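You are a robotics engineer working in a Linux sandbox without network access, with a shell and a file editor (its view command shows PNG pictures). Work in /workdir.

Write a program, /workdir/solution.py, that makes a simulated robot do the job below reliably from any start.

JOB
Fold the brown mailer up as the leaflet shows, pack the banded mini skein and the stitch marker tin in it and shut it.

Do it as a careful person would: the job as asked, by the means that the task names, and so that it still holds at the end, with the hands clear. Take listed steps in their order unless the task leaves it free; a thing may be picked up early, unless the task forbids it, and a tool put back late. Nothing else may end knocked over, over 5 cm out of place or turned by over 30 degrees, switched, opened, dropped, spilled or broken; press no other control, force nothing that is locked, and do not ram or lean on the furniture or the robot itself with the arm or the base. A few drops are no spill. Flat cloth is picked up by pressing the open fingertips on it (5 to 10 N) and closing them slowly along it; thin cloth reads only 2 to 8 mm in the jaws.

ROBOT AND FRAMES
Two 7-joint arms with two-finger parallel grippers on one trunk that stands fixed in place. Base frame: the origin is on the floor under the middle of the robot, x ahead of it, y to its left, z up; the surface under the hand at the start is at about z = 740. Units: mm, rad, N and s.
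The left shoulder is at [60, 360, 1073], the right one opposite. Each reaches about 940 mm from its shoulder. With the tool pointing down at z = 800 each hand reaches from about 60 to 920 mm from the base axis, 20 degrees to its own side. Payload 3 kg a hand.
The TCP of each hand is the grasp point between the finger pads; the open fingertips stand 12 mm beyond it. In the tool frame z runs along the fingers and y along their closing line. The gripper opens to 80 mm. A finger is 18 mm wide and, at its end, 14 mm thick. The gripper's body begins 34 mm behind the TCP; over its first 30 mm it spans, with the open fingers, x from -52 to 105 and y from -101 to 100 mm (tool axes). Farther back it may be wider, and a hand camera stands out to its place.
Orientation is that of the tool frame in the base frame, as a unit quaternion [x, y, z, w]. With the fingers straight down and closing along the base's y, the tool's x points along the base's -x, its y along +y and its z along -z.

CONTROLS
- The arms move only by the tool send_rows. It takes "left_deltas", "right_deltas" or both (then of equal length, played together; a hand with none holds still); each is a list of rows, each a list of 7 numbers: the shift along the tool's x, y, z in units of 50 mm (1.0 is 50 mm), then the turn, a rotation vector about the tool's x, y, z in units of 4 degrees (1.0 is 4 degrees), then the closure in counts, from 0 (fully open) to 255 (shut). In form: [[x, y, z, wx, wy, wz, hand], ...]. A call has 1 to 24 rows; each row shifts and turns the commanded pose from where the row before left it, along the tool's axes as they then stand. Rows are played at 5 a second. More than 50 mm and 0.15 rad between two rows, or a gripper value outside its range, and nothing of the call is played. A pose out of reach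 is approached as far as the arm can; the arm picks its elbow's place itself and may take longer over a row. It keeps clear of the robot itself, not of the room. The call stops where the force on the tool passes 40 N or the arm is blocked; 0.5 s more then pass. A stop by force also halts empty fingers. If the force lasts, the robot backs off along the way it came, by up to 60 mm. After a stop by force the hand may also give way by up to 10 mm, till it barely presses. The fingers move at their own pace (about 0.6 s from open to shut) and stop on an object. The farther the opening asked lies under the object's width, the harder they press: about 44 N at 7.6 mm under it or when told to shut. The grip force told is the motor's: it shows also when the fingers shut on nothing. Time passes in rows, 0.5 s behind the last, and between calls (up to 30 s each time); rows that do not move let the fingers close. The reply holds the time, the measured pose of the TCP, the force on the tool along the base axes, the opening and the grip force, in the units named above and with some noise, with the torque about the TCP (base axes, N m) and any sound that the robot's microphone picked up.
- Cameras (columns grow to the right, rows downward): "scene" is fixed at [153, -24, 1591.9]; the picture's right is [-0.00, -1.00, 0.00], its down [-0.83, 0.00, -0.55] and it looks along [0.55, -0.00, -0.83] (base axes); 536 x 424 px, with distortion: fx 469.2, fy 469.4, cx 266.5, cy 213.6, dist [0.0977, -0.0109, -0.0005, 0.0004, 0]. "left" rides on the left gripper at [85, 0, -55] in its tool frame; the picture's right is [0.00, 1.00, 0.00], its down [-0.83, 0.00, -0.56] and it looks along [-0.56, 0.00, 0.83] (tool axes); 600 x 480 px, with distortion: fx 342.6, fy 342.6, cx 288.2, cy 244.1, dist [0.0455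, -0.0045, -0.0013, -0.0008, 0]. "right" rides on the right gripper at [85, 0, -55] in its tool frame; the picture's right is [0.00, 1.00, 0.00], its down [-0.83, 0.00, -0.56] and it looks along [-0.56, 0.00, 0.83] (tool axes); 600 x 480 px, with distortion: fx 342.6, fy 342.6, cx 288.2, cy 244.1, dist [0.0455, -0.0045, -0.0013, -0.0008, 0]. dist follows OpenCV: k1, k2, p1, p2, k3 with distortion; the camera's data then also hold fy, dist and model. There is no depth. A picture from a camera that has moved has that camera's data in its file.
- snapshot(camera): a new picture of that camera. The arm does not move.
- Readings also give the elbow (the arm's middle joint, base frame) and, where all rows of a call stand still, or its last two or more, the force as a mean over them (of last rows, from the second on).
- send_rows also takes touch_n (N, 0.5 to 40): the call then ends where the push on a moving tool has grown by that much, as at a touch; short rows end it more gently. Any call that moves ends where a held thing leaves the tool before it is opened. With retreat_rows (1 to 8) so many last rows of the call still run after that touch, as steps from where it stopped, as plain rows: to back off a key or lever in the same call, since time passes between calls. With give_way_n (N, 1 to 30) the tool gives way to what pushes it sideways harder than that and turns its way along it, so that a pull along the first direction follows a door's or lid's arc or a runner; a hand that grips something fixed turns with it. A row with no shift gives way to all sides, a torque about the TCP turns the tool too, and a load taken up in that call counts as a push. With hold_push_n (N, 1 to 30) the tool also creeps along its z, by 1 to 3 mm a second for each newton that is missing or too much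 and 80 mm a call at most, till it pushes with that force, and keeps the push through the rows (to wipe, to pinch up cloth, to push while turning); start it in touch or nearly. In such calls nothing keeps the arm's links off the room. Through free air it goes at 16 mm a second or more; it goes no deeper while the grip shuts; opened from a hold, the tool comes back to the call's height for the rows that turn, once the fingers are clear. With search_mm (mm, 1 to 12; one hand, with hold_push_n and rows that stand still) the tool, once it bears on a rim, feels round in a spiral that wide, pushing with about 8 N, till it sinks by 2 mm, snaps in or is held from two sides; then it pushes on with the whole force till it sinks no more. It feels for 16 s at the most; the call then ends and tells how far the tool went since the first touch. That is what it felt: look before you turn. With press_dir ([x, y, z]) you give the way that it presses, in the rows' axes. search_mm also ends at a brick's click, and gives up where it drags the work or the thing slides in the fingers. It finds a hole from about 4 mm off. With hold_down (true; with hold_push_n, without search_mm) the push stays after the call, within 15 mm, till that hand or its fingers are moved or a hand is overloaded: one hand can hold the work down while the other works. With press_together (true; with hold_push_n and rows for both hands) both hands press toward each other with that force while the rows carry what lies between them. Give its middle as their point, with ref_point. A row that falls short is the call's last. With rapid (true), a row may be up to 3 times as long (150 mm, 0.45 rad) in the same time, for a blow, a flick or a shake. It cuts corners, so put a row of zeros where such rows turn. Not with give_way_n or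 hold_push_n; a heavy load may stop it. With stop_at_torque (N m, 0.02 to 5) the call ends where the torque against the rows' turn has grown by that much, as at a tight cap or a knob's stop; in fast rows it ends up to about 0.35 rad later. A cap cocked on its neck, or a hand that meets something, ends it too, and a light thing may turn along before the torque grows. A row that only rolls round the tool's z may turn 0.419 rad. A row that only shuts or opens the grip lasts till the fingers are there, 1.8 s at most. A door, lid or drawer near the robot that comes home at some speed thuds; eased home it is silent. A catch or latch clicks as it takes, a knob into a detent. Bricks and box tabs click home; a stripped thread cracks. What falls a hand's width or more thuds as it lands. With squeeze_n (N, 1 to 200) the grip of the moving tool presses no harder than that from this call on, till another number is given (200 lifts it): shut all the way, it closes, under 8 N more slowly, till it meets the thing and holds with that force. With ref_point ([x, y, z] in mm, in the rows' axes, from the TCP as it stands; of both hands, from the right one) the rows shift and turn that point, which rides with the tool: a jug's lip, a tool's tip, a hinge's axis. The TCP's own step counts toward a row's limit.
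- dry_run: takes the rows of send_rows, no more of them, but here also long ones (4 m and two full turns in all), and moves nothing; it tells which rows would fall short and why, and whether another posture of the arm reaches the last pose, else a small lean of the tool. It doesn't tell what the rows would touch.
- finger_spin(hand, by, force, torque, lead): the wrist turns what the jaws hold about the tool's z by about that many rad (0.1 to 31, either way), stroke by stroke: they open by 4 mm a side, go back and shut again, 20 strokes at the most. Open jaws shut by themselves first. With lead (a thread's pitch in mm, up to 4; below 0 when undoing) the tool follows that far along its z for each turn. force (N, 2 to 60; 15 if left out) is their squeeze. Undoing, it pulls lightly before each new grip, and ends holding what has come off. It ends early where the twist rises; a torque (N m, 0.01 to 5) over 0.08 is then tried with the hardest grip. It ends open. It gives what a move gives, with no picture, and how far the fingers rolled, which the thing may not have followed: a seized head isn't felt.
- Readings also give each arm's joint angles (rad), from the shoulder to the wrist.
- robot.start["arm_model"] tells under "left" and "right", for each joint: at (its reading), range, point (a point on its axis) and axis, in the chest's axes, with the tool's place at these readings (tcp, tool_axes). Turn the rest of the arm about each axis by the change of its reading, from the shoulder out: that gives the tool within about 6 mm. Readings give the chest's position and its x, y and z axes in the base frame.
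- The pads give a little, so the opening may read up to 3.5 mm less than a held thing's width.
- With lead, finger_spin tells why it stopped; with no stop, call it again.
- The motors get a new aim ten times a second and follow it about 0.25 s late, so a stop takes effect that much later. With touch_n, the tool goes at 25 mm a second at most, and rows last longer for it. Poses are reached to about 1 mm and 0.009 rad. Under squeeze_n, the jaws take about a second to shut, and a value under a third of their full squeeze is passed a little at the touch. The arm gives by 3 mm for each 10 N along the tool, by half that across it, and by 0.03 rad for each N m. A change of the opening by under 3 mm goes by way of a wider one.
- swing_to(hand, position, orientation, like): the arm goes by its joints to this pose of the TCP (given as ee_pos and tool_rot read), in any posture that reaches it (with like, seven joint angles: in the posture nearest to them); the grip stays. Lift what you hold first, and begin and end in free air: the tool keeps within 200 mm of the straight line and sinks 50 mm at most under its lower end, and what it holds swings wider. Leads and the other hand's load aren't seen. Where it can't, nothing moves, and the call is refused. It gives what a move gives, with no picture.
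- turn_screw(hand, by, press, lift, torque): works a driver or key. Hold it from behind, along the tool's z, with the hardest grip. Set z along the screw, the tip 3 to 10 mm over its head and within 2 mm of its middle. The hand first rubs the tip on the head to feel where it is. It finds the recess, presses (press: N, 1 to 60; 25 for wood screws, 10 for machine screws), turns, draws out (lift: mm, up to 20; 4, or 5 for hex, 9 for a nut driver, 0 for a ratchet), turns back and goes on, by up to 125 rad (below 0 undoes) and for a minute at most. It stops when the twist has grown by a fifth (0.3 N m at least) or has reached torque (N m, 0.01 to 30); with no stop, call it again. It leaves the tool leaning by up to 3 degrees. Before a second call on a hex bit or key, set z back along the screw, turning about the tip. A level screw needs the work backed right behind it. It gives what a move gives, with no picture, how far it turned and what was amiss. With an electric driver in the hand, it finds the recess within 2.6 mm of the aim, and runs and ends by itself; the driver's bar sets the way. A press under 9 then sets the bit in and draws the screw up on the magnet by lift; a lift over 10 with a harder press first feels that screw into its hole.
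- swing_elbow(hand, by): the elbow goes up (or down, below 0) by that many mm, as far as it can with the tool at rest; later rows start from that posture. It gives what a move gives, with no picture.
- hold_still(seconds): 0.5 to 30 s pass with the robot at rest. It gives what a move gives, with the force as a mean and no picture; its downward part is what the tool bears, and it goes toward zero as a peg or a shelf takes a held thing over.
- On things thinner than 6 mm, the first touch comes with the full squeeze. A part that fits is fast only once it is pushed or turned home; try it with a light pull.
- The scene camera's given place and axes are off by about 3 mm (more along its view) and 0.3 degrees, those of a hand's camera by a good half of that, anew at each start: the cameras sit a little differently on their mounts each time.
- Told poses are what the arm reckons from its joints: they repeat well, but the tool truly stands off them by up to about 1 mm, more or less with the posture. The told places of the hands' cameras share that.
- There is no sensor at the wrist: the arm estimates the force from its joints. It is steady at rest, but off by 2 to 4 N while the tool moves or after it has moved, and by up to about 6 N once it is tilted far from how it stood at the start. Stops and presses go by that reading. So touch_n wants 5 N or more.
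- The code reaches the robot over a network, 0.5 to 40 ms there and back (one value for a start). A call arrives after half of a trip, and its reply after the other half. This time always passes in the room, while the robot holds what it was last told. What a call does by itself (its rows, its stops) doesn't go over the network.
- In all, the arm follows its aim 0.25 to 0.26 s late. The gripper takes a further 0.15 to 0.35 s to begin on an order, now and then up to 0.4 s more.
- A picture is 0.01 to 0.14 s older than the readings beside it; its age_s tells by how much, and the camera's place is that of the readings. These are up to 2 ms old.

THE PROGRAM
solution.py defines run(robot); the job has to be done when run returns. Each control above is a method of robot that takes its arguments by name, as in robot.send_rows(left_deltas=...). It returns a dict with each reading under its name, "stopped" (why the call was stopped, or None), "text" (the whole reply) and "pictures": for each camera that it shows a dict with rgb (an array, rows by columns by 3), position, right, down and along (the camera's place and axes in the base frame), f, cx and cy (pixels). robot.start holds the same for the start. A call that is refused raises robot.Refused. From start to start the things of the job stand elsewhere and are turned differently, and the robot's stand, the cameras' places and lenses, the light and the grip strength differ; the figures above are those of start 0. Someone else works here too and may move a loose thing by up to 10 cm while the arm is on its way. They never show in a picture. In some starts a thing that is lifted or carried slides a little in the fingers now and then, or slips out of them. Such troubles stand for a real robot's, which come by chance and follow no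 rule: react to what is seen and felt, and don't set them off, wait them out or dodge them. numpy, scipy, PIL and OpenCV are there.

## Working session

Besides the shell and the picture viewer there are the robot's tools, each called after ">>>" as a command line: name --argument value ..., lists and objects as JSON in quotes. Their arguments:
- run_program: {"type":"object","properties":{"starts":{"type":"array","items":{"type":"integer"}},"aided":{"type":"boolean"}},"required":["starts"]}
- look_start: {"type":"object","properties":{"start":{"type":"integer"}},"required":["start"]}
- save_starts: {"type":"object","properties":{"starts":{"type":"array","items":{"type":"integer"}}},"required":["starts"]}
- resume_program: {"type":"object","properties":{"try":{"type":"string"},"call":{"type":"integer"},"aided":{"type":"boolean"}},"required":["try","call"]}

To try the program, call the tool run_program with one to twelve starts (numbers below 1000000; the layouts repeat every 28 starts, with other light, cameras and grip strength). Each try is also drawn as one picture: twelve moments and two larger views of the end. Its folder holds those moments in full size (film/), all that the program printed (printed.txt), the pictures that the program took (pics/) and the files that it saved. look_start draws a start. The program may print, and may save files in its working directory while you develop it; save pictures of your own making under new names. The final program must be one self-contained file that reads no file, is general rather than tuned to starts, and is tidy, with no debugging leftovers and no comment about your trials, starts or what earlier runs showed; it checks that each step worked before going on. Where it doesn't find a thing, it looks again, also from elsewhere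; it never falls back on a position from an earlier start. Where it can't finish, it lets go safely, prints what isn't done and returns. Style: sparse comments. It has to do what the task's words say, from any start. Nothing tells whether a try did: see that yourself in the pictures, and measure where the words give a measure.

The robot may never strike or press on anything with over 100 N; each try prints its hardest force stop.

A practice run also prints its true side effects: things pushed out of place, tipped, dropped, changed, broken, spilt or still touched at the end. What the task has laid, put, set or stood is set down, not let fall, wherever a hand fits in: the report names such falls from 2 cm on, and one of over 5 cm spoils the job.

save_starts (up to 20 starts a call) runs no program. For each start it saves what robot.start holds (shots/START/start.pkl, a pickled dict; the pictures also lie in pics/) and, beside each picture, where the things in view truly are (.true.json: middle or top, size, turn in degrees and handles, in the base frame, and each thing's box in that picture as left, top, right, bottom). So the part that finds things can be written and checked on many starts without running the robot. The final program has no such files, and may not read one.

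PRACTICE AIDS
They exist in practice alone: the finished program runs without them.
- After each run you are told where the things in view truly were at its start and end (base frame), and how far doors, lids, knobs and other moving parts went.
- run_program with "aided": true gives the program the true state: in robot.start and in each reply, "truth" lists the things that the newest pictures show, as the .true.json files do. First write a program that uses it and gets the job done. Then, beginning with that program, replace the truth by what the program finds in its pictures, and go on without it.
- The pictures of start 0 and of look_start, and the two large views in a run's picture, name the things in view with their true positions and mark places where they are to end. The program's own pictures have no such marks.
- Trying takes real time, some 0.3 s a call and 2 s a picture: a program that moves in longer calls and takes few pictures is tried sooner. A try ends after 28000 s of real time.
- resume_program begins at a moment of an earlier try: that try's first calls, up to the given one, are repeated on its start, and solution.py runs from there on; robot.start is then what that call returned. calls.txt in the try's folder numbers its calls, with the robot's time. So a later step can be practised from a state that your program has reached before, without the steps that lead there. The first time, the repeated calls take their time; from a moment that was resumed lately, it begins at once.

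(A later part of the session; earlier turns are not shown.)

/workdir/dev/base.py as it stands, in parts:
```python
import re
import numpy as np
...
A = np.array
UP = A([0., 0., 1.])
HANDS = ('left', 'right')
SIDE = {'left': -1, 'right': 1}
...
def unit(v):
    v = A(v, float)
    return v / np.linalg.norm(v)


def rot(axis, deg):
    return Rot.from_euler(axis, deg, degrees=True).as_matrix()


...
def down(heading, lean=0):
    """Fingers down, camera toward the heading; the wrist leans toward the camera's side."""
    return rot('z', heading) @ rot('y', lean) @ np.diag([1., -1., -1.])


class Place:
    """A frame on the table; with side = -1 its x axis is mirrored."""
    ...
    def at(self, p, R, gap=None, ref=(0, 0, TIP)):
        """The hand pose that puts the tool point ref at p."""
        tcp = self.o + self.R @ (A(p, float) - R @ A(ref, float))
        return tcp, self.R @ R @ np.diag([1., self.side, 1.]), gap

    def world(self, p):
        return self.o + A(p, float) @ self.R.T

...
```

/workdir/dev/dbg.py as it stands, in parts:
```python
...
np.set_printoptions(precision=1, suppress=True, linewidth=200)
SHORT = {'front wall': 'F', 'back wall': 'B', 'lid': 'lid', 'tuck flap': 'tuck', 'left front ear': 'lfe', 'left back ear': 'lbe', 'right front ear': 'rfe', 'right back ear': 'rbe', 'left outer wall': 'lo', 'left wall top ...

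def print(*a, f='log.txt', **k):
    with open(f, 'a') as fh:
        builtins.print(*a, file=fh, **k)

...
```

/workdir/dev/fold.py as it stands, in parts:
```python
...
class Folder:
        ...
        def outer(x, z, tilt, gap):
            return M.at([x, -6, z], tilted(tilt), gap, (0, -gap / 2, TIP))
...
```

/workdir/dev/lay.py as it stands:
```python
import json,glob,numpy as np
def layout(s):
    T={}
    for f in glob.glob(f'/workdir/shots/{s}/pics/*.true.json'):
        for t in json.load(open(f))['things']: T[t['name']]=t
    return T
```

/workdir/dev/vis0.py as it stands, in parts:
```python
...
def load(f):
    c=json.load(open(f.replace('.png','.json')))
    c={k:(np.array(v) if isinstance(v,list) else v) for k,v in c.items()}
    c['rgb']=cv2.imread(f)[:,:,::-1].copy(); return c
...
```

```bash
cd /workdir && cat runs/054_start1/log.txt; ls runs/054_start1; cat > dev/view.py <<'E'

class View:
    """One picture, freed of lens distortion and colour cast."""

    def __init__(self, shot, white, readings):
        self.eye = A(shot['position'], float)
        self.K = A([[shot['f'], 0, shot['cx']], [0, shot.get('fy', shot['f']), shot['cy']], [0, 0, 1]])
        self.P = self.K @ A([shot['right'], shot['down'], shot['along']], float)
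        rgb = np.asarray(shot['rgb']).astype(np.float32)
        maps = cv2.initUndistortRectifyMap(self.K, A(shot.get('dist', [0.] * 5), float), None, self.K, rgb.shape[1::-1], cv2.CV_32FC1)
        self.rgb = cv2.GaussianBlur(cv2.remap(rgb, *maps, cv2.INTER_LINEAR, borderMode=cv2.BORDER_REPLICATE), (0, 0), .7) / np.float32(white)
        clear = cv2.remap(np.ones(rgb.shape[:2], np.uint8), *maps, cv2.INTER_NEAREST)
        for part in robot_parts(readings):
            part = part[(part - self.eye) @ self.P[2] > 8]
            if len(part) > 2:
                cv2.fillConvexPoly(clear, cv2.convexHull(self.pixel(part).astype(np.int32)), 0)
        self.clear = cv2.erode(clear, np.ones((5, 5), np.uint8), borderValue=0).astype(np.float32)
        self.tan = tan(self.rgb)

    def pixel(self, points):
        q = (points - self.eye) @ self.P.T
        return q[..., :2] / np.maximum(q[..., 2:], 5)

    def sample(self, image, points):
        return sample(image, self.pixel(points))


def sample(image, uv):
    uv = np.clip(uv, -9, 9999).astype(np.float32)
    return cv2.remap(image, uv[..., 0], uv[..., 1], cv2.INTER_LINEAR)


def corners(*spans):
    return A(list(itertools.product(*spans)), float)


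def robot_parts(readings):
    """Corner points of convex lumps that cover the fingers, hands and forearms."""
    for h in HANDS:
        p, R = A(readings[h + '_ee_pos']), Rot.from_quat(readings[h + '_tool_rot']).as_matrix()
        w = readings[h + '_width'] / 2
        finger = np.vstack([corners((-10, 10), (w - 1, w + 16), (14,)), corners((-12, 12), (w - 1, w + 28), (-36,))])
        for part in (finger, finger * [1, -1, 1], corners((-22, 22), (-104, 104), (-33, -120)), corners((-54, 0), (-18, 18), (-42, -85)),
                     corners((-50, 50), (-50, 50), (-110, -270))):
            yield p + part @ R.T
        yield np.vstack([end + corners(*[(-55, 55)] * 3) for end in (A(readings[h + '_elbow']), p - 210 * R[:, 2])])


def tan(rgb):
    """Near 0.2 on the card, near 0 on the table."""
    r, g, b = np.moveaxis(rgb, -1, 0)
    return np.minimum(g - b, 2.5 * (r - g)) / (g + b + 8)


def purple(rgb):
    r, g, b = np.moveaxis(rgb, -1, 0)
    return (np.minimum(r, b) - g) / (np.minimum(r, b) + g + 8)


def teal(rgb):
    r, g, b = np.moveaxis(rgb, -1, 0)
    return (np.minimum(g, b) - r) / (np.minimum(g, b) + r + 8)


def colour_cast(pictures):
    """The commonest tint of the bright, nearly grey pixels."""
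    rgb = np.concatenate([cv2.blur(np.asarray(p, np.float32), (5, 5))[::4, ::4].reshape(-1, 3) for p in pictures]) + 1
    rgb = rgb[(rgb.min(1) > .7 * rgb.max(1)) & (rgb.min(1) > 60)]
    rgb = rgb[rgb.max(1) <= max(250, np.percentile(rgb.max(1), 30))]
    tint = rgb[rgb.min(1) >= np.median(rgb.min(1))]
    return np.median(tint / tint[:, 1:2], 0)


def grid(centre, half, step, z):
    """Points of a level square; rows run along x and columns along y."""
    d = np.arange(-half, half + step / 2, step)
    return np.stack(np.broadcast_arrays(centre[0] + d[:, None], centre[1] + d, float(z)), -1)


def mosaic(views, points):
    """The colour at each point, from the nearest camera that sees it, and whether any does."""
    near = A([(v.sample(v.clear, points) > .99) / np.linalg.norm(points - v.eye, axis=-1) for v in views])
    rgb = A([v.sample(v.rgb, points) for v in views])
    return np.take_along_axis(rgb, near.argmax(0)[None, ..., None], 0)[0], near.max(0) > 0
E
sed -i 's/^import re$/import itertools\nimport re/' dev/base.py
cat > dev/env.py <<'E'
import sys,pickle,glob,time; sys.path.insert(0,'/workdir/dev')
import os
for f in ('base','view','model','scene'):
    if os.path.exists('/workdir/dev/%s.py'%f): exec(open('/workdir/dev/%s.py'%f).read())
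np.set_printoptions(precision=1,suppress=True,linewidth=200)
from lay import layout
def survey(d):
    pics=pickle.load(open(d+'/survey.pkl','rb'))
    white={h:colour_cast([r['pictures'][h]['rgb'] for k,r in pics if k==h]) for h in HANDS}
    return [View(r['pictures'][h],white[h],r) for h,r in pics]
def sheet(ims,n,path='/tmp/m.png'):
    ims=[np.clip(i,0,255).astype(np.uint8) for i in ims]; ims=[i if i.ndim==3 else np.dstack([i]*3) for i in ims]
    while len(ims)%n: ims.append(ims[0]*0)
    cv2.imwrite(path,np.vstack([np.hstack(ims[i:i+n]) for i in range(0,len(ims),n)])[:,:,::-1])
E
python3 - <<'E'
exec(open('/workdir/dev/env.py').read())
ims=[];t=[]
for d in sorted(glob.glob('/workdir/runs/054*')):
    V=survey(d); rgb,seen=mosaic(V,grid((650,130),740,4,740))
    rgb=rgb*seen[...,None]
    ims.append(rgb[::-1,::-1][40:330]); t.append(tan(rgb)[::-1,::-1][40:330]*1000)
ims.append(ims[0]*0)
sheet(ims+t,4)
E
```

```text
['stopped', 'text', 'taken', 'truth', 'pictures'] []
calls.txt
film
film.png
log.txt
pics
printed.txt
solution.py
survey.pklTraceback (most recent call last):
  File "<stdin>", line 4, in <module>
  File "<string>", line 10, in survey
  File "<string>", line 13, in __init__
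  File "<string>", line 40, in robot_parts
KeyError: 'left_ee_pos'
```

View /tmp/m.png

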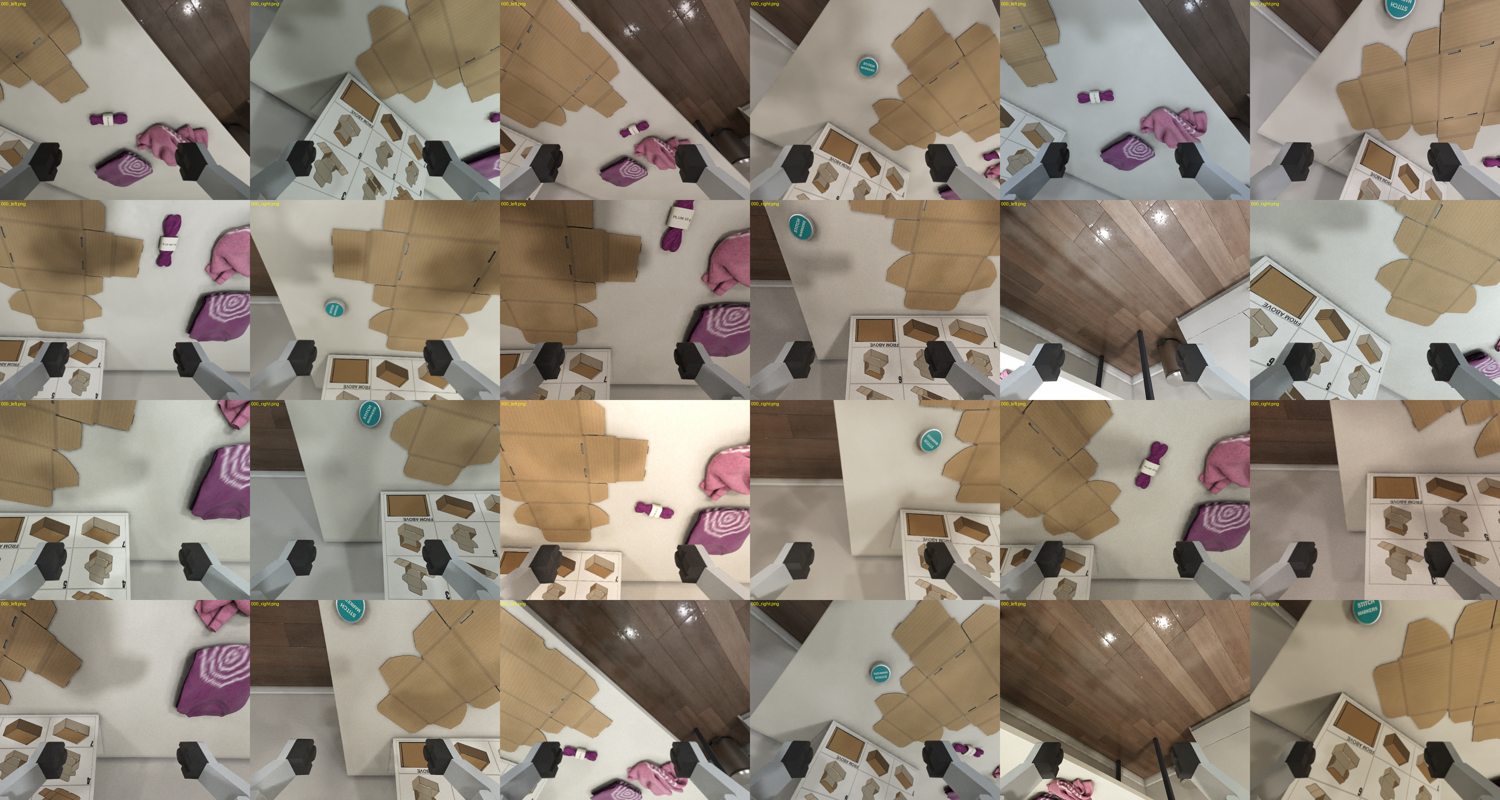

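```bash
cd /workdir && python3 - <<'E'
s=open('dev/env.py').read()
s=s.replace("    white={h","""    for i,(h,r) in enumerate(pics):
        if 'left_ee_pos' in r: continue
        for k,y in zip(HANDS,(380,-130)):
            p,R,_=Place([0,0,740],0).at([640 if i<2 else 400,y,380],down(180,-18))
            r.update({k+'_ee_pos':p,k+'_tool_rot':Rot.from_matrix(R).as_quat(),k+'_width':80,k+'_elbow':[150,-360*SIDE[k],1390]})
    white={h""")
open('dev/env.py','w').write(s)
exec(s)
ims=[];t=[]
for d in sorted(glob.glob('/workdir/runs/054*')):
    V=survey(d); rgb,seen=mosaic(V,grid((650,130),740,4,740))
    rgb=rgb*seen[...,None]
    ims.append(rgb[::-1,::-1][40:330]); t.append(tan(rgb)[::-1,::-1][40:330]*1000)
ims.append(ims[0]*0)
sheet(ims+t,4,'/tmp/a.png')
E
```

```text
(no output)
```

View /tmp/a.png

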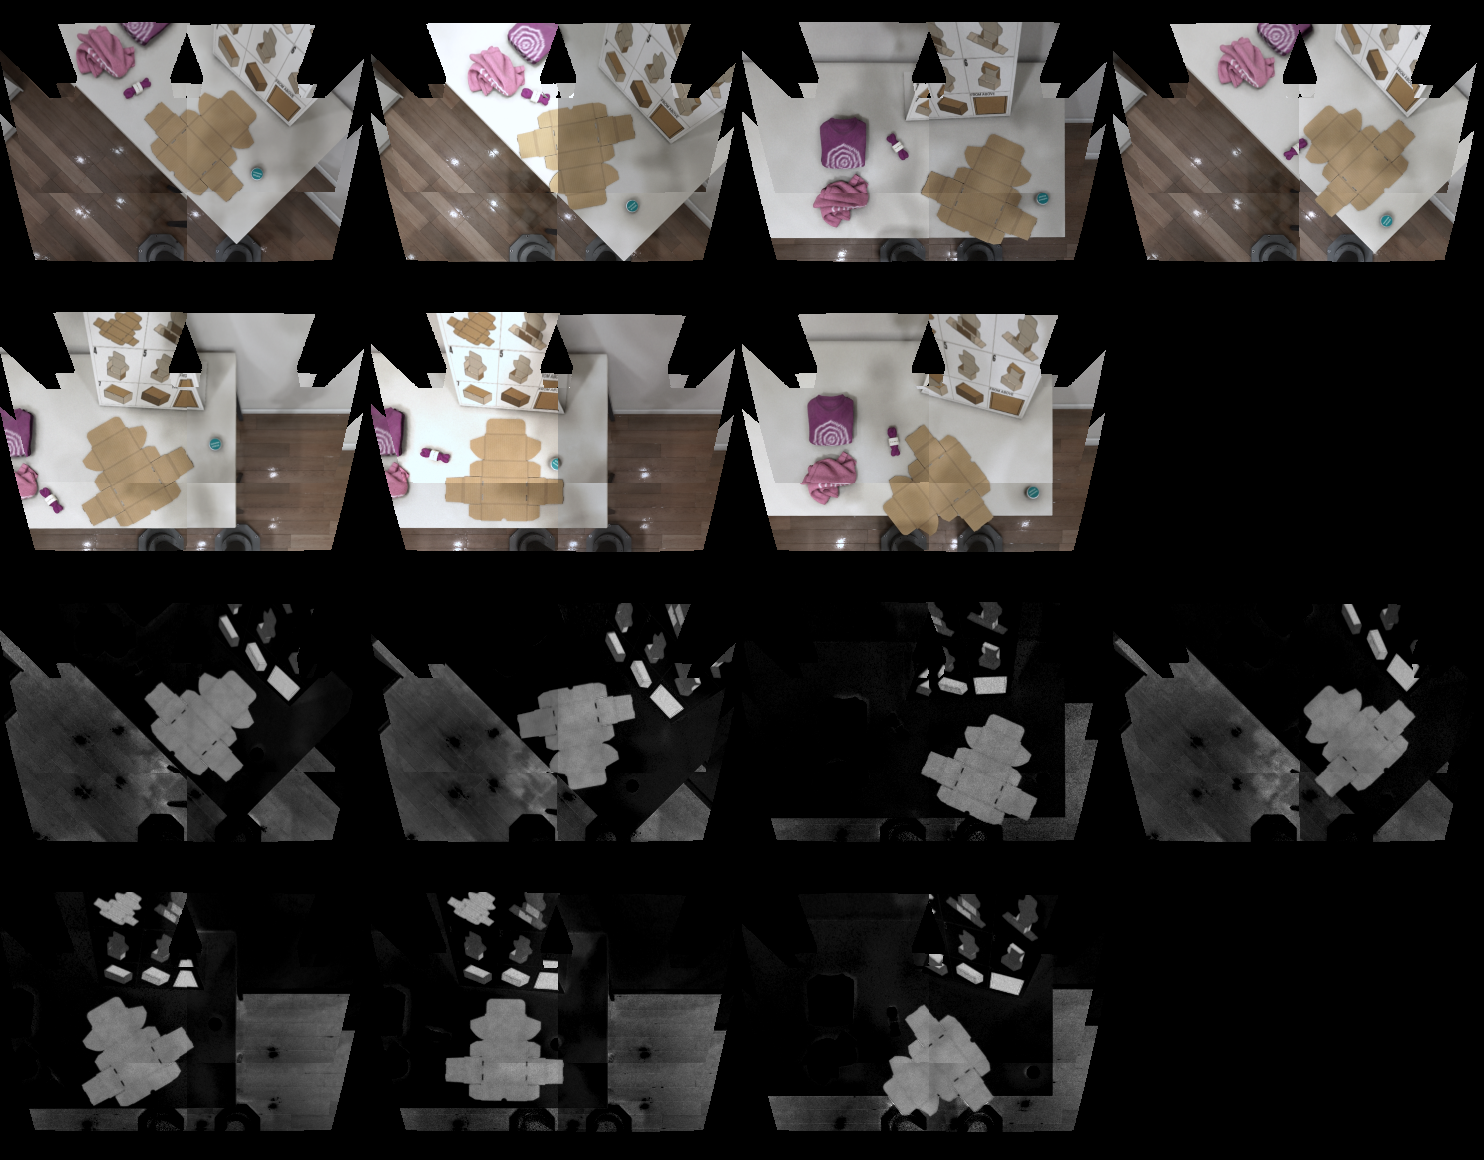

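```bash
cd /workdir && cat > dev/model.py <<'E'

def blank_panels():
    """name: (parent, a point of the crease, outward direction, outline), all on the flat blank."""
    def whole(half):
        return half + [(-x, y) for x, y in half[::-1]]
    panels = {
        'base': (None, (0, 0), (0, 1), whole([(93.3, -54), (93.3, 54)])),
        'front': ('base', (0, -54), (0, -1), whole([(90, -54), (90, -121.5), (11, -121.5), (7, -114)])),
        'back': ('base', (0, 54), (0, 1), whole([(90, 54), (90, 121)])),
        'lid': ('back', (0, 121), (0, 1), whole([(82.2, 121), (82.2, 225.5)])),
        'tuck': ('lid', (0, 225.5), (0, 1), whole([(77, 225.5), (77, 265), (71, 278), (58, 284)]))}
    ear = [(90, 57), (139, 57), (139, 103.5), (114, 118), (90, 119.5)]
    for h, s in SIDE.items():
        for name, parent, x, outline in (
                ('front ear', 'front', 90, [(x, -y) for x, y in ear]), ('back ear', 'back', 90, ear),
                ('outer', 'base', 93.3, [(93.3, -56), (160.3, -56), (160.3, 56), (93.3, 56)]),
                ('top', h + ' outer', 160.3, [(160.3, -56), (167.1, -56), (167.1, 56), (160.3, 56)]),
                ('inner', h + ' top', 167.1, [(167.1, -51.5), (232.5, -48.6), (232.5, 48.6), (167.1, 51.5)]),
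                ('wing', 'lid', 82.2, [(82.2, 125), (100, 131), (120, 146), (139, 169), (139, 198), (82.2, 218)])):
            panels[h + ' ' + name] = (parent, (s * x, 0), (s, 0), [(s * x, y) for x, y in outline])
    return panels


def rim_points(outline):
    """Points along a panel's outline, each with a second one a millimetre further along."""
    outline = np.c_[outline, np.full(len(outline), 1.5)]
    pairs = []
    for a, b in zip(outline, np.roll(outline, -1, 0)):
        n = int(np.linalg.norm(b - a) / 5) + 1
        pairs += [(p, p + unit(b - a), p + 1.5 * UP) for p in a + np.outer((np.arange(n) + .5) / n, b - a)]
    return outline, A(pairs)


PANELS = blank_panels()
RIMS = {name: rim_points(panel[3]) for name, panel in PANELS.items()}


class Mailer:
    """Where the mailer lies and how far each crease is folded, fitted to its outline in pictures."""

    def __init__(self, **state):
        self.state = {**dict.fromkeys(PANELS, 0.), **state}

    def __getitem__(self, key):
        return self.state[key]

    def but(self, changes):
        return Mailer(**{**self.state, **changes})

    def place(self):
        return Place([self['x'], self['y'], self['z']], self['yaw'])

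    def frames(self):
        out = {None: (rot('z', self['yaw']), self.place().o)}
        for name, (parent, crease, (ox, oy), _) in PANELS.items():
            (R, t), crease = out[parent], A([*crease, 1.5])
            turn = cv2.Rodrigues(np.radians(self[name]) * A([oy, -ox, 0.]))[0]
            out[name] = R @ turn, t + R @ (crease - turn @ crease)
        return [out[name] for name in PANELS]

    def rims(self):
        return np.concatenate([pairs @ R.T + t for (R, t), (_, pairs) in zip(self.frames(), RIMS.values())])

    def mask(self, pixel, shape):
        image = np.zeros(shape[:2], np.uint8)
        for (R, t), (outline, _) in zip(self.frames(), RIMS.values()):
            for face in (-1.5, 0, 1.5):
                cv2.fillPoly(image, [np.round(16 * pixel((outline + face * UP) @ R.T + t)).astype(np.int32)], 1, shift=4)
        return image

    def overlap(self, views):
        """Grows with the card that the model covers in the pictures, and falls with all else that it covers."""
        return sum(float((self.mask(lambda p: v.pixel(p) / 2, v.card.shape) * v.card).sum()) for v in views)

    def edges(self, view, reach):
        """The model's outline points in a view, their normals, and where along these the card ends."""
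        uv, ahead, face = np.moveaxis(view.pixel(self.rims()), 1, 0)
        normal = (ahead - uv)[:, ::-1] * [1, -1]
        normal /= np.linalg.norm(normal, axis=1, keepdims=True) + 1e-9
        index, normal = np.tile(np.arange(len(uv)), 2), np.vstack([normal, -normal])
        edge = uv[index] + normal * np.abs(((face - uv)[index] * normal).sum(1, keepdims=True))

        def profile(image, steps):
            return sample(image, edge[:, None] + normal[:, None] * A(steps)[:, None])
        inside = profile(self.mask(view.pixel, view.clear.shape).astype(np.float32), [-2, 2, 4, 7])
        keep = (inside[:, 0] > .5) & (inside[:, 1:].max(1) < .3) & (profile(view.clear, [-4, 0, 4]).min(1) > .99)
        index, normal, edge = index[keep], normal[keep], edge[keep]
        if not len(index):
            return index, normal, np.zeros(0)
        steps = np.arange(-reach - 3, reach + 3.1, .5)
        level = np.minimum(profile(view.tan, steps), .17)
        drop = (level[:, :-12] + level[:, 2:-10] - level[:, 10:-2] - level[:, 12:]) / 2
        drop *= (profile(view.clear, steps[6:-6]) > .99) * (level[:, :-12] > .09)
        best = (np.minimum(drop, .09) + .3 * drop - .04 * np.abs(steps[6:-6]) / reach).argmax(1)
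        rows = np.arange(len(best))[:, None]
        rgb = profile(view.rgb, steps)[rows, best[:, None] + np.arange(13)]
        chroma = rgb[..., 0] - rgb[..., 2]
        level = level[rows, best[:, None] + np.arange(13)]
        share = np.clip((level - level[:, -1:]) / np.maximum(level[:, :1] - level[:, -1:], 1e-3), 0, 1)
        offset = steps[best] + (share.sum(1) - .5) / 2
        return index, normal, np.where(drop[rows[:, 0], best] > .045, offset, np.nan)

    def fit(self, views, doubt, reaches=(16, 10, 6, 4, 3)):
        """doubt tells for each free quantity how far off it may be; the result has the share of its outline that was found."""
        names, spread = list(doubt), A(list(doubt.values()), float)
        guess = value = A([self[k] for k in names], float)
        for reach in reaches:
            now = self.but(dict(zip(names, value)))
            rims = A([m.rims()[:, 0] for m in [now] + [now.but({k: now[k] + .2}) for k in names]])
            slopes, misses = [], []
            for v in views:
                index, normal, offset = now.edges(v, reach)
                uv = v.pixel(rims[:, index])
                slopes.append(((uv[1:] - uv[0]) * normal).sum(2).T / .2)
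                misses.append(offset)
            J, miss = np.vstack(slopes), np.nan_to_num(np.concatenate(misses), nan=1e3)
            weight = .1 / (1 + (2 * miss / reach) ** 2) ** 2
            value = value + np.linalg.solve(J.T * weight @ J + np.diag(spread ** -2), J.T * weight @ miss + (guess - value) / spread ** 2)
        found = self.but(dict(zip(names, value)))
        found.share = np.sum(np.abs(miss) < 3) / max(len(miss), 60)
        found.rms = np.sqrt(np.mean(miss[np.abs(miss) < 3] ** 2))
        return found
E
sed -i 's/^        self.tan = tan(self.rgb)$/        self.tan = tan(self.rgb)\n        self.card = (np.clip((self.tan - .095) \/ .03, -1, 1) * self.clear)[::2, ::2]/' dev/view.py
python3 - <<'E'
exec(open('/workdir/dev/env.py').read())
ims=[]
for d in sorted(glob.glob('/workdir/runs/054*')):
    V=survey(d); T=layout(int(d.split('start')[1]))['brown mailer']
    t=A([*T['centre'][:2],740,T['yaw']]); m=Mailer(x=t[0]+8,y=t[1]-6,z=740,yaw=t[3]+2)
    t0=time.time(); f=m.fit(V,dict(x=20,y=20,yaw=10,z=5)); o=''
    for vs in (V[0::2],V[1::2]):
        g=m.fit(vs,dict(x=20,y=20,yaw=10,z=5)); o+=' | %s %.2f %.2f'%(A([g[k] for k in ('x','y','z','yaw')])-t,g.share,g.rms)
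    print(d[-7:],A([f[k] for k in ('x','y','z','yaw')])-t,'%.2f %.2f %.2fs'%(f.share,f.rms,time.time()-t0),o)
    if d[-2:] in ('18','19'):
        P=g.place().world(grid((0,80),245,2/3,3)); rgb,seen=mosaic(vs,P)
        for name,(o,_) in RIMS.items(): cv2.polylines(rgb,[np.round(((o[:,:2]-[0,80]+245)*1.5)[:,::-1]).astype(np.int32)],True,(255,0,0),1)
        ims.append(rgb)
sheet(ims,2,'/tmp/a.png')
E
```

```text
_start1 [ 1.1 -2.3 -0.4 -0.4] 0.98 0.83 0.29s  | [ 1.7  0.1  2.2 -0.3] 0.98 0.54 | [ 0.3 -3.1  0.  -0.4] 0.97 0.68
start13 [ 0.  -1.4 -0.8  0.1] 0.96 0.81 0.45s  | [ 0.3 -2.8 -1.5 -0.1] 0.95 0.74 | [ 0.1 -0.6 -1.5  0.2] 0.97 0.77
start18 [ 1.2 -1.  -0.3  0. ] 0.96 0.86 0.27s  | [-1.2 -0.2 -1.3 -0.3] 0.97 0.55 | [ 1.6 -1.2  1.  -0.1] 0.96 0.71
start19 [-1.5  1.6  0.4  0.1] 0.97 0.74 0.36s  | [-1.1  4.   2.7  0.6] 0.95 0.63 | [-1.5  1.5  0.7  0.1] 0.97 0.67
start21 [-0.5  1.7 -0.6  0.4] 0.97 0.78 0.53s  | [-1.1  2.  -0.9  0.3] 0.97 0.65 | [2. 2. 0. 0.] 0.97 0.56
_start8 [ 0.6 -1.9  1.  -0.2] 0.98 0.94 0.39s  | [ 0.4 -1.   3.7 -0.1] 0.96 0.67 | [ 0.1 -2.7 -0.6 -0.2] 0.97 0.56
_start9 [-2.1 -1.7  1.7  0.1] 0.90 0.95 0.57s  | [-1.  -2.3  1.6  0.3] 0.88 0.89 | [-1.8 -0.3 -0.8  0.2] 0.92 0.85
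```

View /tmp/a.png

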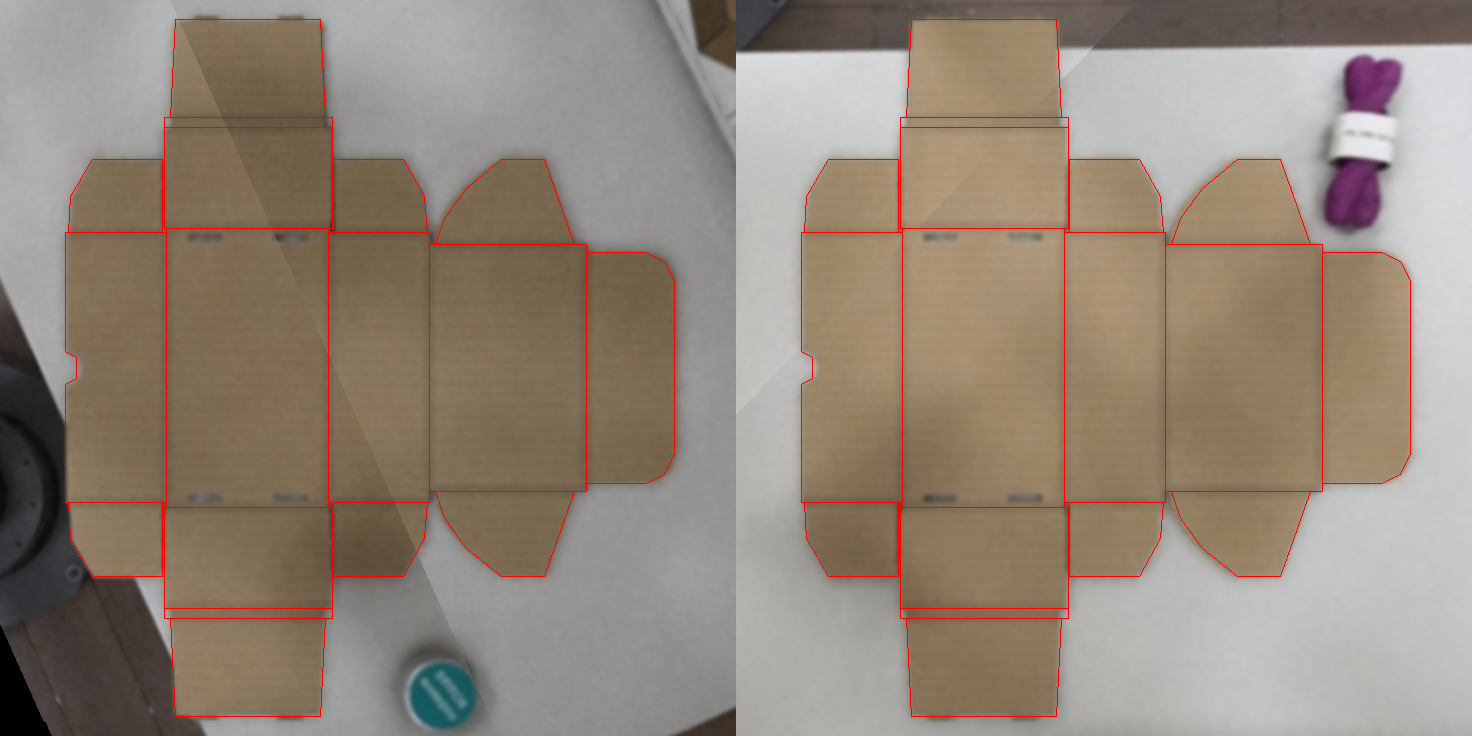

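```bash
cd /workdir && f(){ sed -E 's/F\([^)]*\)//g' runs/$1_start55/log.txt | sed -n "$2" | cut -c1-210; echo; }; f 031 '15p;21,23p;27p;29,33p;35,38p'; f 032 '1,3p;8p;12,13p;17,20p;36,46p'; f 034 '8,24p'; f 047 '19,22p;31,33p;50,51p'
```

```text
15 32s buckle l(-26 -136 6.4)w0.0 r(-27 301 38.2)w0.0 F=20 tuck=20 | 521 -89 742 y-110 t0 
21 46s fold_front l(-25 -28 35.8)w0.0 F=130 | 523 -89 741 y-110 t0 
22 49s fold_front l(-25 -20 25.9)w0.0 F=147 lfe=-27 rfe=-27 | 523 -89 741 y-110 t0 
23 49s let_go r(22 14 27.7)w80.0 F=149 lfe=-28 rfe=-28 | 524 -89 741 y-110 t0 
27 62s pull_back r(-14 225 45.0)w2.3 F=149 tuck=89 lfe=-30 rfe=-30 | 524 -89 741 y-111 t0 
29 67s pull_back r(-12 26 214.7)w2.9 F=149 B=94 lid=7 tuck=-9 lfe=-30 rfe=-30 | 524 -90 741 y-111 t0 
30 70s pull_back F=149 B=94 lid=7 tuck=-10 lfe=-30 rfe=-30 | 524 -90 741 y-111 t0 
31 72s pull_back r(-12 128 199.3)w2.6 F=149 B=61 lid=5 tuck=24 lfe=-30 rfe=-30 | 524 -90 741 y-111 t0 
32 74s pull_back r(-12 128 199.4)w50.2 F=149 B=58 lid=2 tuck=19 lfe=-30 rfe=-30 | 524 -90 741 y-111 t0 
33 75s pull_back r(-13 127 238.1)w50.2 F=149 B=44 tuck=16 lfe=-30 rfe=-30 | 524 -90 741 y-111 t0 
35 82s fold_back r(-26 63 53.3)w0.0 F=148 B=89 lid=1 tuck=16 lfe=-30 rfe=-30 | 524 -90 741 y-111 t0 
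36 86s both l(-25 -38 43.7)w0.0 r(-26 21 30.2)w0.0 F=117 B=143 lid=-28 tuck=15 lfe=-15 lbe=-11 rfe=-15 rbe=-11 | 524 -89 741 y-111 t0 
37 92s fold_back F=117 B=148 lid=-37 tuck=15 lfe=-15 lbe=-28 rfe=-15 rbe=-28 | 524 -89 741 y-111 t0 
38 94s both l(-26 -95 45.1)w0.0 r(-24 108 37.3)w0.0 F=89 B=83 lid=-16 tuck=15 lfe=-15 lbe=-11 rfe=-15 rbe=-11 | 522 -88 741 y-111 t0 

1 98s run r(280 59 100.4)w0.0 F=89 B=83 lfe=-15 lbe=-11 rfe=-15 rbe=-11 | 522 -88 741 y-111 t0 
2 100s run l(-26 -130 99.3)w0.0 F=89 B=83 lid=-16 lfe=-15 rfe=-15 rbe=-11 | 522 -88 741 y-111 t0 
3 103s hold_front l(-30 -60 39.1)w36.0 F=89 B=83 lid=-16 lfe=-15 lbe=-11 rfe=-15 | 522 -88 741 y-111 t0 
8 115s fold_ears r(113 -19 18.1)w56.3 F=90 B=93 lid=-16 lfe=-15 lbe=-11 rfe=-23 rbe=68 | 521 -88 742 y-111 t0 
12 122s fold_ears r(150 -0 22.1)w80.0 F=90 B=78 lfe=-15 lbe=-11 rfe=31 rbe=31 | 522 -88 742 y-111 t0 
13 123s fold_ears r(118 -2 18.1)w80.0 F=90 B=78 lfe=-15 lbe=-11 rfe=33 rbe=41 | 522 -88 742 y-110 t0 
17 136s fold_ears F=90 B=66 lfe=-15 lbe=-11 rfe=158 rbe=142 | 522 -88 742 y-111 t0 
18 139s fold_ears r(72 0 18.1)w29.9 F=90 B=66 lfe=-15 lbe=-11 rfe=135 rbe=126 | 522 -88 742 y-111 t0 
19 140s fold_ears r(140 -0 22.5)w29.9 F=90 B=66 lfe=-15 lbe=-11 rfe=93 rbe=83 | 522 -88 742 y-111 t0 
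20 146s fold_ears r(240 -80 130.3)w56.0 F=90 B=68 lid=-16 lfe=-15 lbe=-11 rfe=93 rbe=83 | 522 -88 742 y-111 t0 
36 176s fold_ears l(-75 -2 16.8)w30.2 F=90 B=78 lfe=135 lbe=126 rfe=93 rbe=83 | 522 -90 742 y-112 t0 
37 178s fold_ears l(-71 -1 17.3)w58.0 F=90 B=68 lfe=161 lbe=143 rfe=93 rbe=83 | 523 -88 742 y-111 t0 
38 183s fold_ears F=90 B=67 lfe=160 lbe=142 rfe=92 rbe=83 | 522 -89 742 y-111 t0 
39 185s fold_ears l(-74 -2 16.7)w29.9 F=90 B=67 lfe=136 lbe=126 rfe=92 rbe=83 | 523 -89 742 y-111 t0 
40 186s fold_ears l(-141 -1 20.9)w30.2 F=90 B=67 lfe=94 lbe=82 rfe=92 rbe=83 | 523 -89 742 y-111 t0 
41 191s fold_ears l(-241 -81 127.8)w56.0 F=90 B=69 lid=-16 lfe=94 lbe=82 rfe=92 rbe=83 | 522 -89 742 y-111 t0 
42 193s fold_ears l(-242 -82 128.5)w56.0 F=90 B=69 lid=-16 lfe=94 lbe=82 rfe=92 rbe=83 | 523 -89 742 y-111 t0 
43 194s drop_front r(29 -55 28.2)w30.4 F=90 B=69 lid=-16 lfe=94 lbe=82 rfe=92 rbe=83 | 523 -89 741 y-111 t0 
44 196s drop_front r(200 -90 120.3)w30.4 F=90 lfe=94 lbe=82 rfe=92 rbe=83 | 523 -89 741 y-111 t0 

8 240s raise_side r(93 -7 121.3)w2.9 F=90 B=71 lfe=94 lbe=82 rfe=92 rbe=88 lo=3 lt=1 ro=88 rt=-4 ri=2 | 526 -87 747 y-111 t3 
9 242s raise_side F=90 B=71 lfe=94 lbe=82 rfe=92 rbe=88 lo=3 lt=1 ro=87 rt=-4 ri=2 | 526 -87 747 y-111 t3 
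10 244s raise_side r(131 -8 112.6)w2.9 F=90 B=71 lfe=94 lbe=82 rfe=92 rbe=83 lo=3 lt=1 ro=59 rt=1 ri=20 | 526 -88 747 y-111 t3 
11 246s raise_side r(132 -7 112.3)w49.6 F=90 B=71 lfe=94 lbe=82 rfe=92 rbe=83 lo=2 lt=1 ro=50 rt=1 ri=20 | 525 -87 745 y-111 t2 
12 247s raise_side r(132 -8 146.9)w49.3 F=90 B=71 lfe=94 lbe=82 rfe=92 rbe=83 lo=2 lt=1 ro=45 rt=1 ri=20 | 525 -87 745 y-111 t2 
13 248s roll_side r(209 -6 86.5)w49.3 F=90 B=71 lfe=94 lbe=82 rfe=92 rbe=83 lo=2 lt=1 ro=45 rt=1 ri=20 | 525 -87 745 y-111 t2 
14 250s roll_side r(124 -7 95.8)w49.3 F=90 B=71 lfe=94 lbe=82 rfe=92 rbe=87 lo=2 lt=1 ro=84 rt=3 ri=25 | 525 -87 745 y-111 t2 
15 252s roll_side r(87 -7 84.0)w49.3 F=90 B=71 lfe=94 lbe=82 rfe=92 rbe=91 lo=2 lt=1 ro=90 rt=16 ri=51 | 526 -86 745 y-111 t2 
16 253s roll_side r(74 -7 65.6)w49.6 F=90 B=71 lfe=94 lbe=82 rfe=92 rbe=93 lo=2 lt=1 ro=90 rt=41 ri=57 | 525 -86 744 y-111 t2 
17 255s roll_side r(76 -7 32.4)w41.8 F=90 B=70 lfe=94 lbe=82 rfe=92 rbe=89 lo=1 lt=1 ro=89 rt=52 ri=92 | 525 -86 743 y-111 t1 
18 256s roll_side r(80 -6 31.4)w28.1 F=90 B=70 lfe=94 lbe=82 rfe=92 rbe=89 lo=1 lt=1 ro=89 rt=45 ri=109 | 524 -88 743 y-111 t1 
19 258s roll_side r(81 -6 31.5)w27.3 F=90 B=70 lfe=94 lbe=82 rfe=92 rbe=89 lo=1 lt=1 ro=89 rt=43 ri=112 | 523 -90 743 y-111 t1 
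20 258s roll_side r(81 -6 31.4)w27.0 F=90 B=70 lfe=94 lbe=82 rfe=92 rbe=89 lo=1 lt=1 ro=89 rt=43 ri=113 | 523 -90 743 y-111 t1 
21 259s roll_side r(80 -7 31.3)w27.0 F=90 B=70 lfe=94 lbe=82 rfe=92 rbe=89 lo=1 lt=1 ro=89 rt=42 ri=113 | 523 -91 743 y-111 t1 
22 262s roll_side r(80 -6 32.4)w30.4 F=90 B=70 lfe=94 lbe=82 rfe=92 rbe=89 lt=1 ro=89 rt=40 ri=112 | 523 -87 742 y-111 t1 
23 263s roll_side r(92 -7 109.6)w29.9 F=90 B=70 lfe=94 lbe=82 rfe=92 rbe=83 lt=1 ro=50 rt=26 ri=65 | 525 -85 742 y-111 t1 

19 279s leave r(90 -9 109.2)w29.6 F=89 lid=-13 lfe=93 lbe=82 rfe=90 rbe=90 li=13 ro=90 rt=89 ri=90 lw=2 | 524 -86 741 y-109 t0 
20 281s roll_side r(198 -65 120.0)w29.6 B=91 lid=-13 tuck=15 lfe=93 lbe=82 rfe=90 li=13 ro=90 rt=89 ri=90 lw=2 | 524 -86 741 y-109 t0 
21 284s roll_side l(-250 -11 99.5)w80.0 F=89 lid=-13 lfe=93 lbe=82 rfe=90 rbe=90 li=13 ro=90 rt=89 ri=90 lw=2 | 524 -86 741 y-109 t0 
22 287s hold_front r(45 -54 37.8)w35.7 F=89 B=91 lid=-13 lfe=93 rfe=90 rbe=90 li=13 ro=90 rt=89 ri=90 lw=2 | 524 -86 741 y-109 t0 
31 309s raise_side l(-129 -8 112.9)w2.9 F=90 B=89 lid=-14 lfe=93 lbe=87 rfe=90 rbe=90 lo=59 li=15 ro=90 rt=89 ri=90 lw=1 | 527 -84 749 y-109 t4 
32 310s raise_side l(-130 -7 112.6)w49.6 F=90 B=89 lid=-14 lfe=93 lbe=86 rfe=90 rbe=90 lo=49 li=14 ro=90 rt=89 ri=90 lw=1 | 526 -84 748 y-109 t4 
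33 311s raise_side l(-132 -7 147.4)w49.6 F=90 B=89 lid=-14 lfe=93 lbe=85 rfe=90 rbe=90 lo=45 li=14 ro=90 rt=89 ri=90 lw=1 | 526 -84 748 y-109 t4 
50 339s leave F=89 B=89 lid=-14 lfe=90 lbe=90 rfe=90 lo=90 li=90 ro=90 rt=89 ri=91 lw=1 | 528 -85 741 y-109 t0 
51 340s roll_side l(-200 -62 118.7)w30.4 F=89 lid=-14 lfe=90 lbe=90 rfe=90 rbe=90 lo=90 li=90 ro=90 rt=89 ri=91 lw=1 | 528 -85 741 y-109 t0 
```

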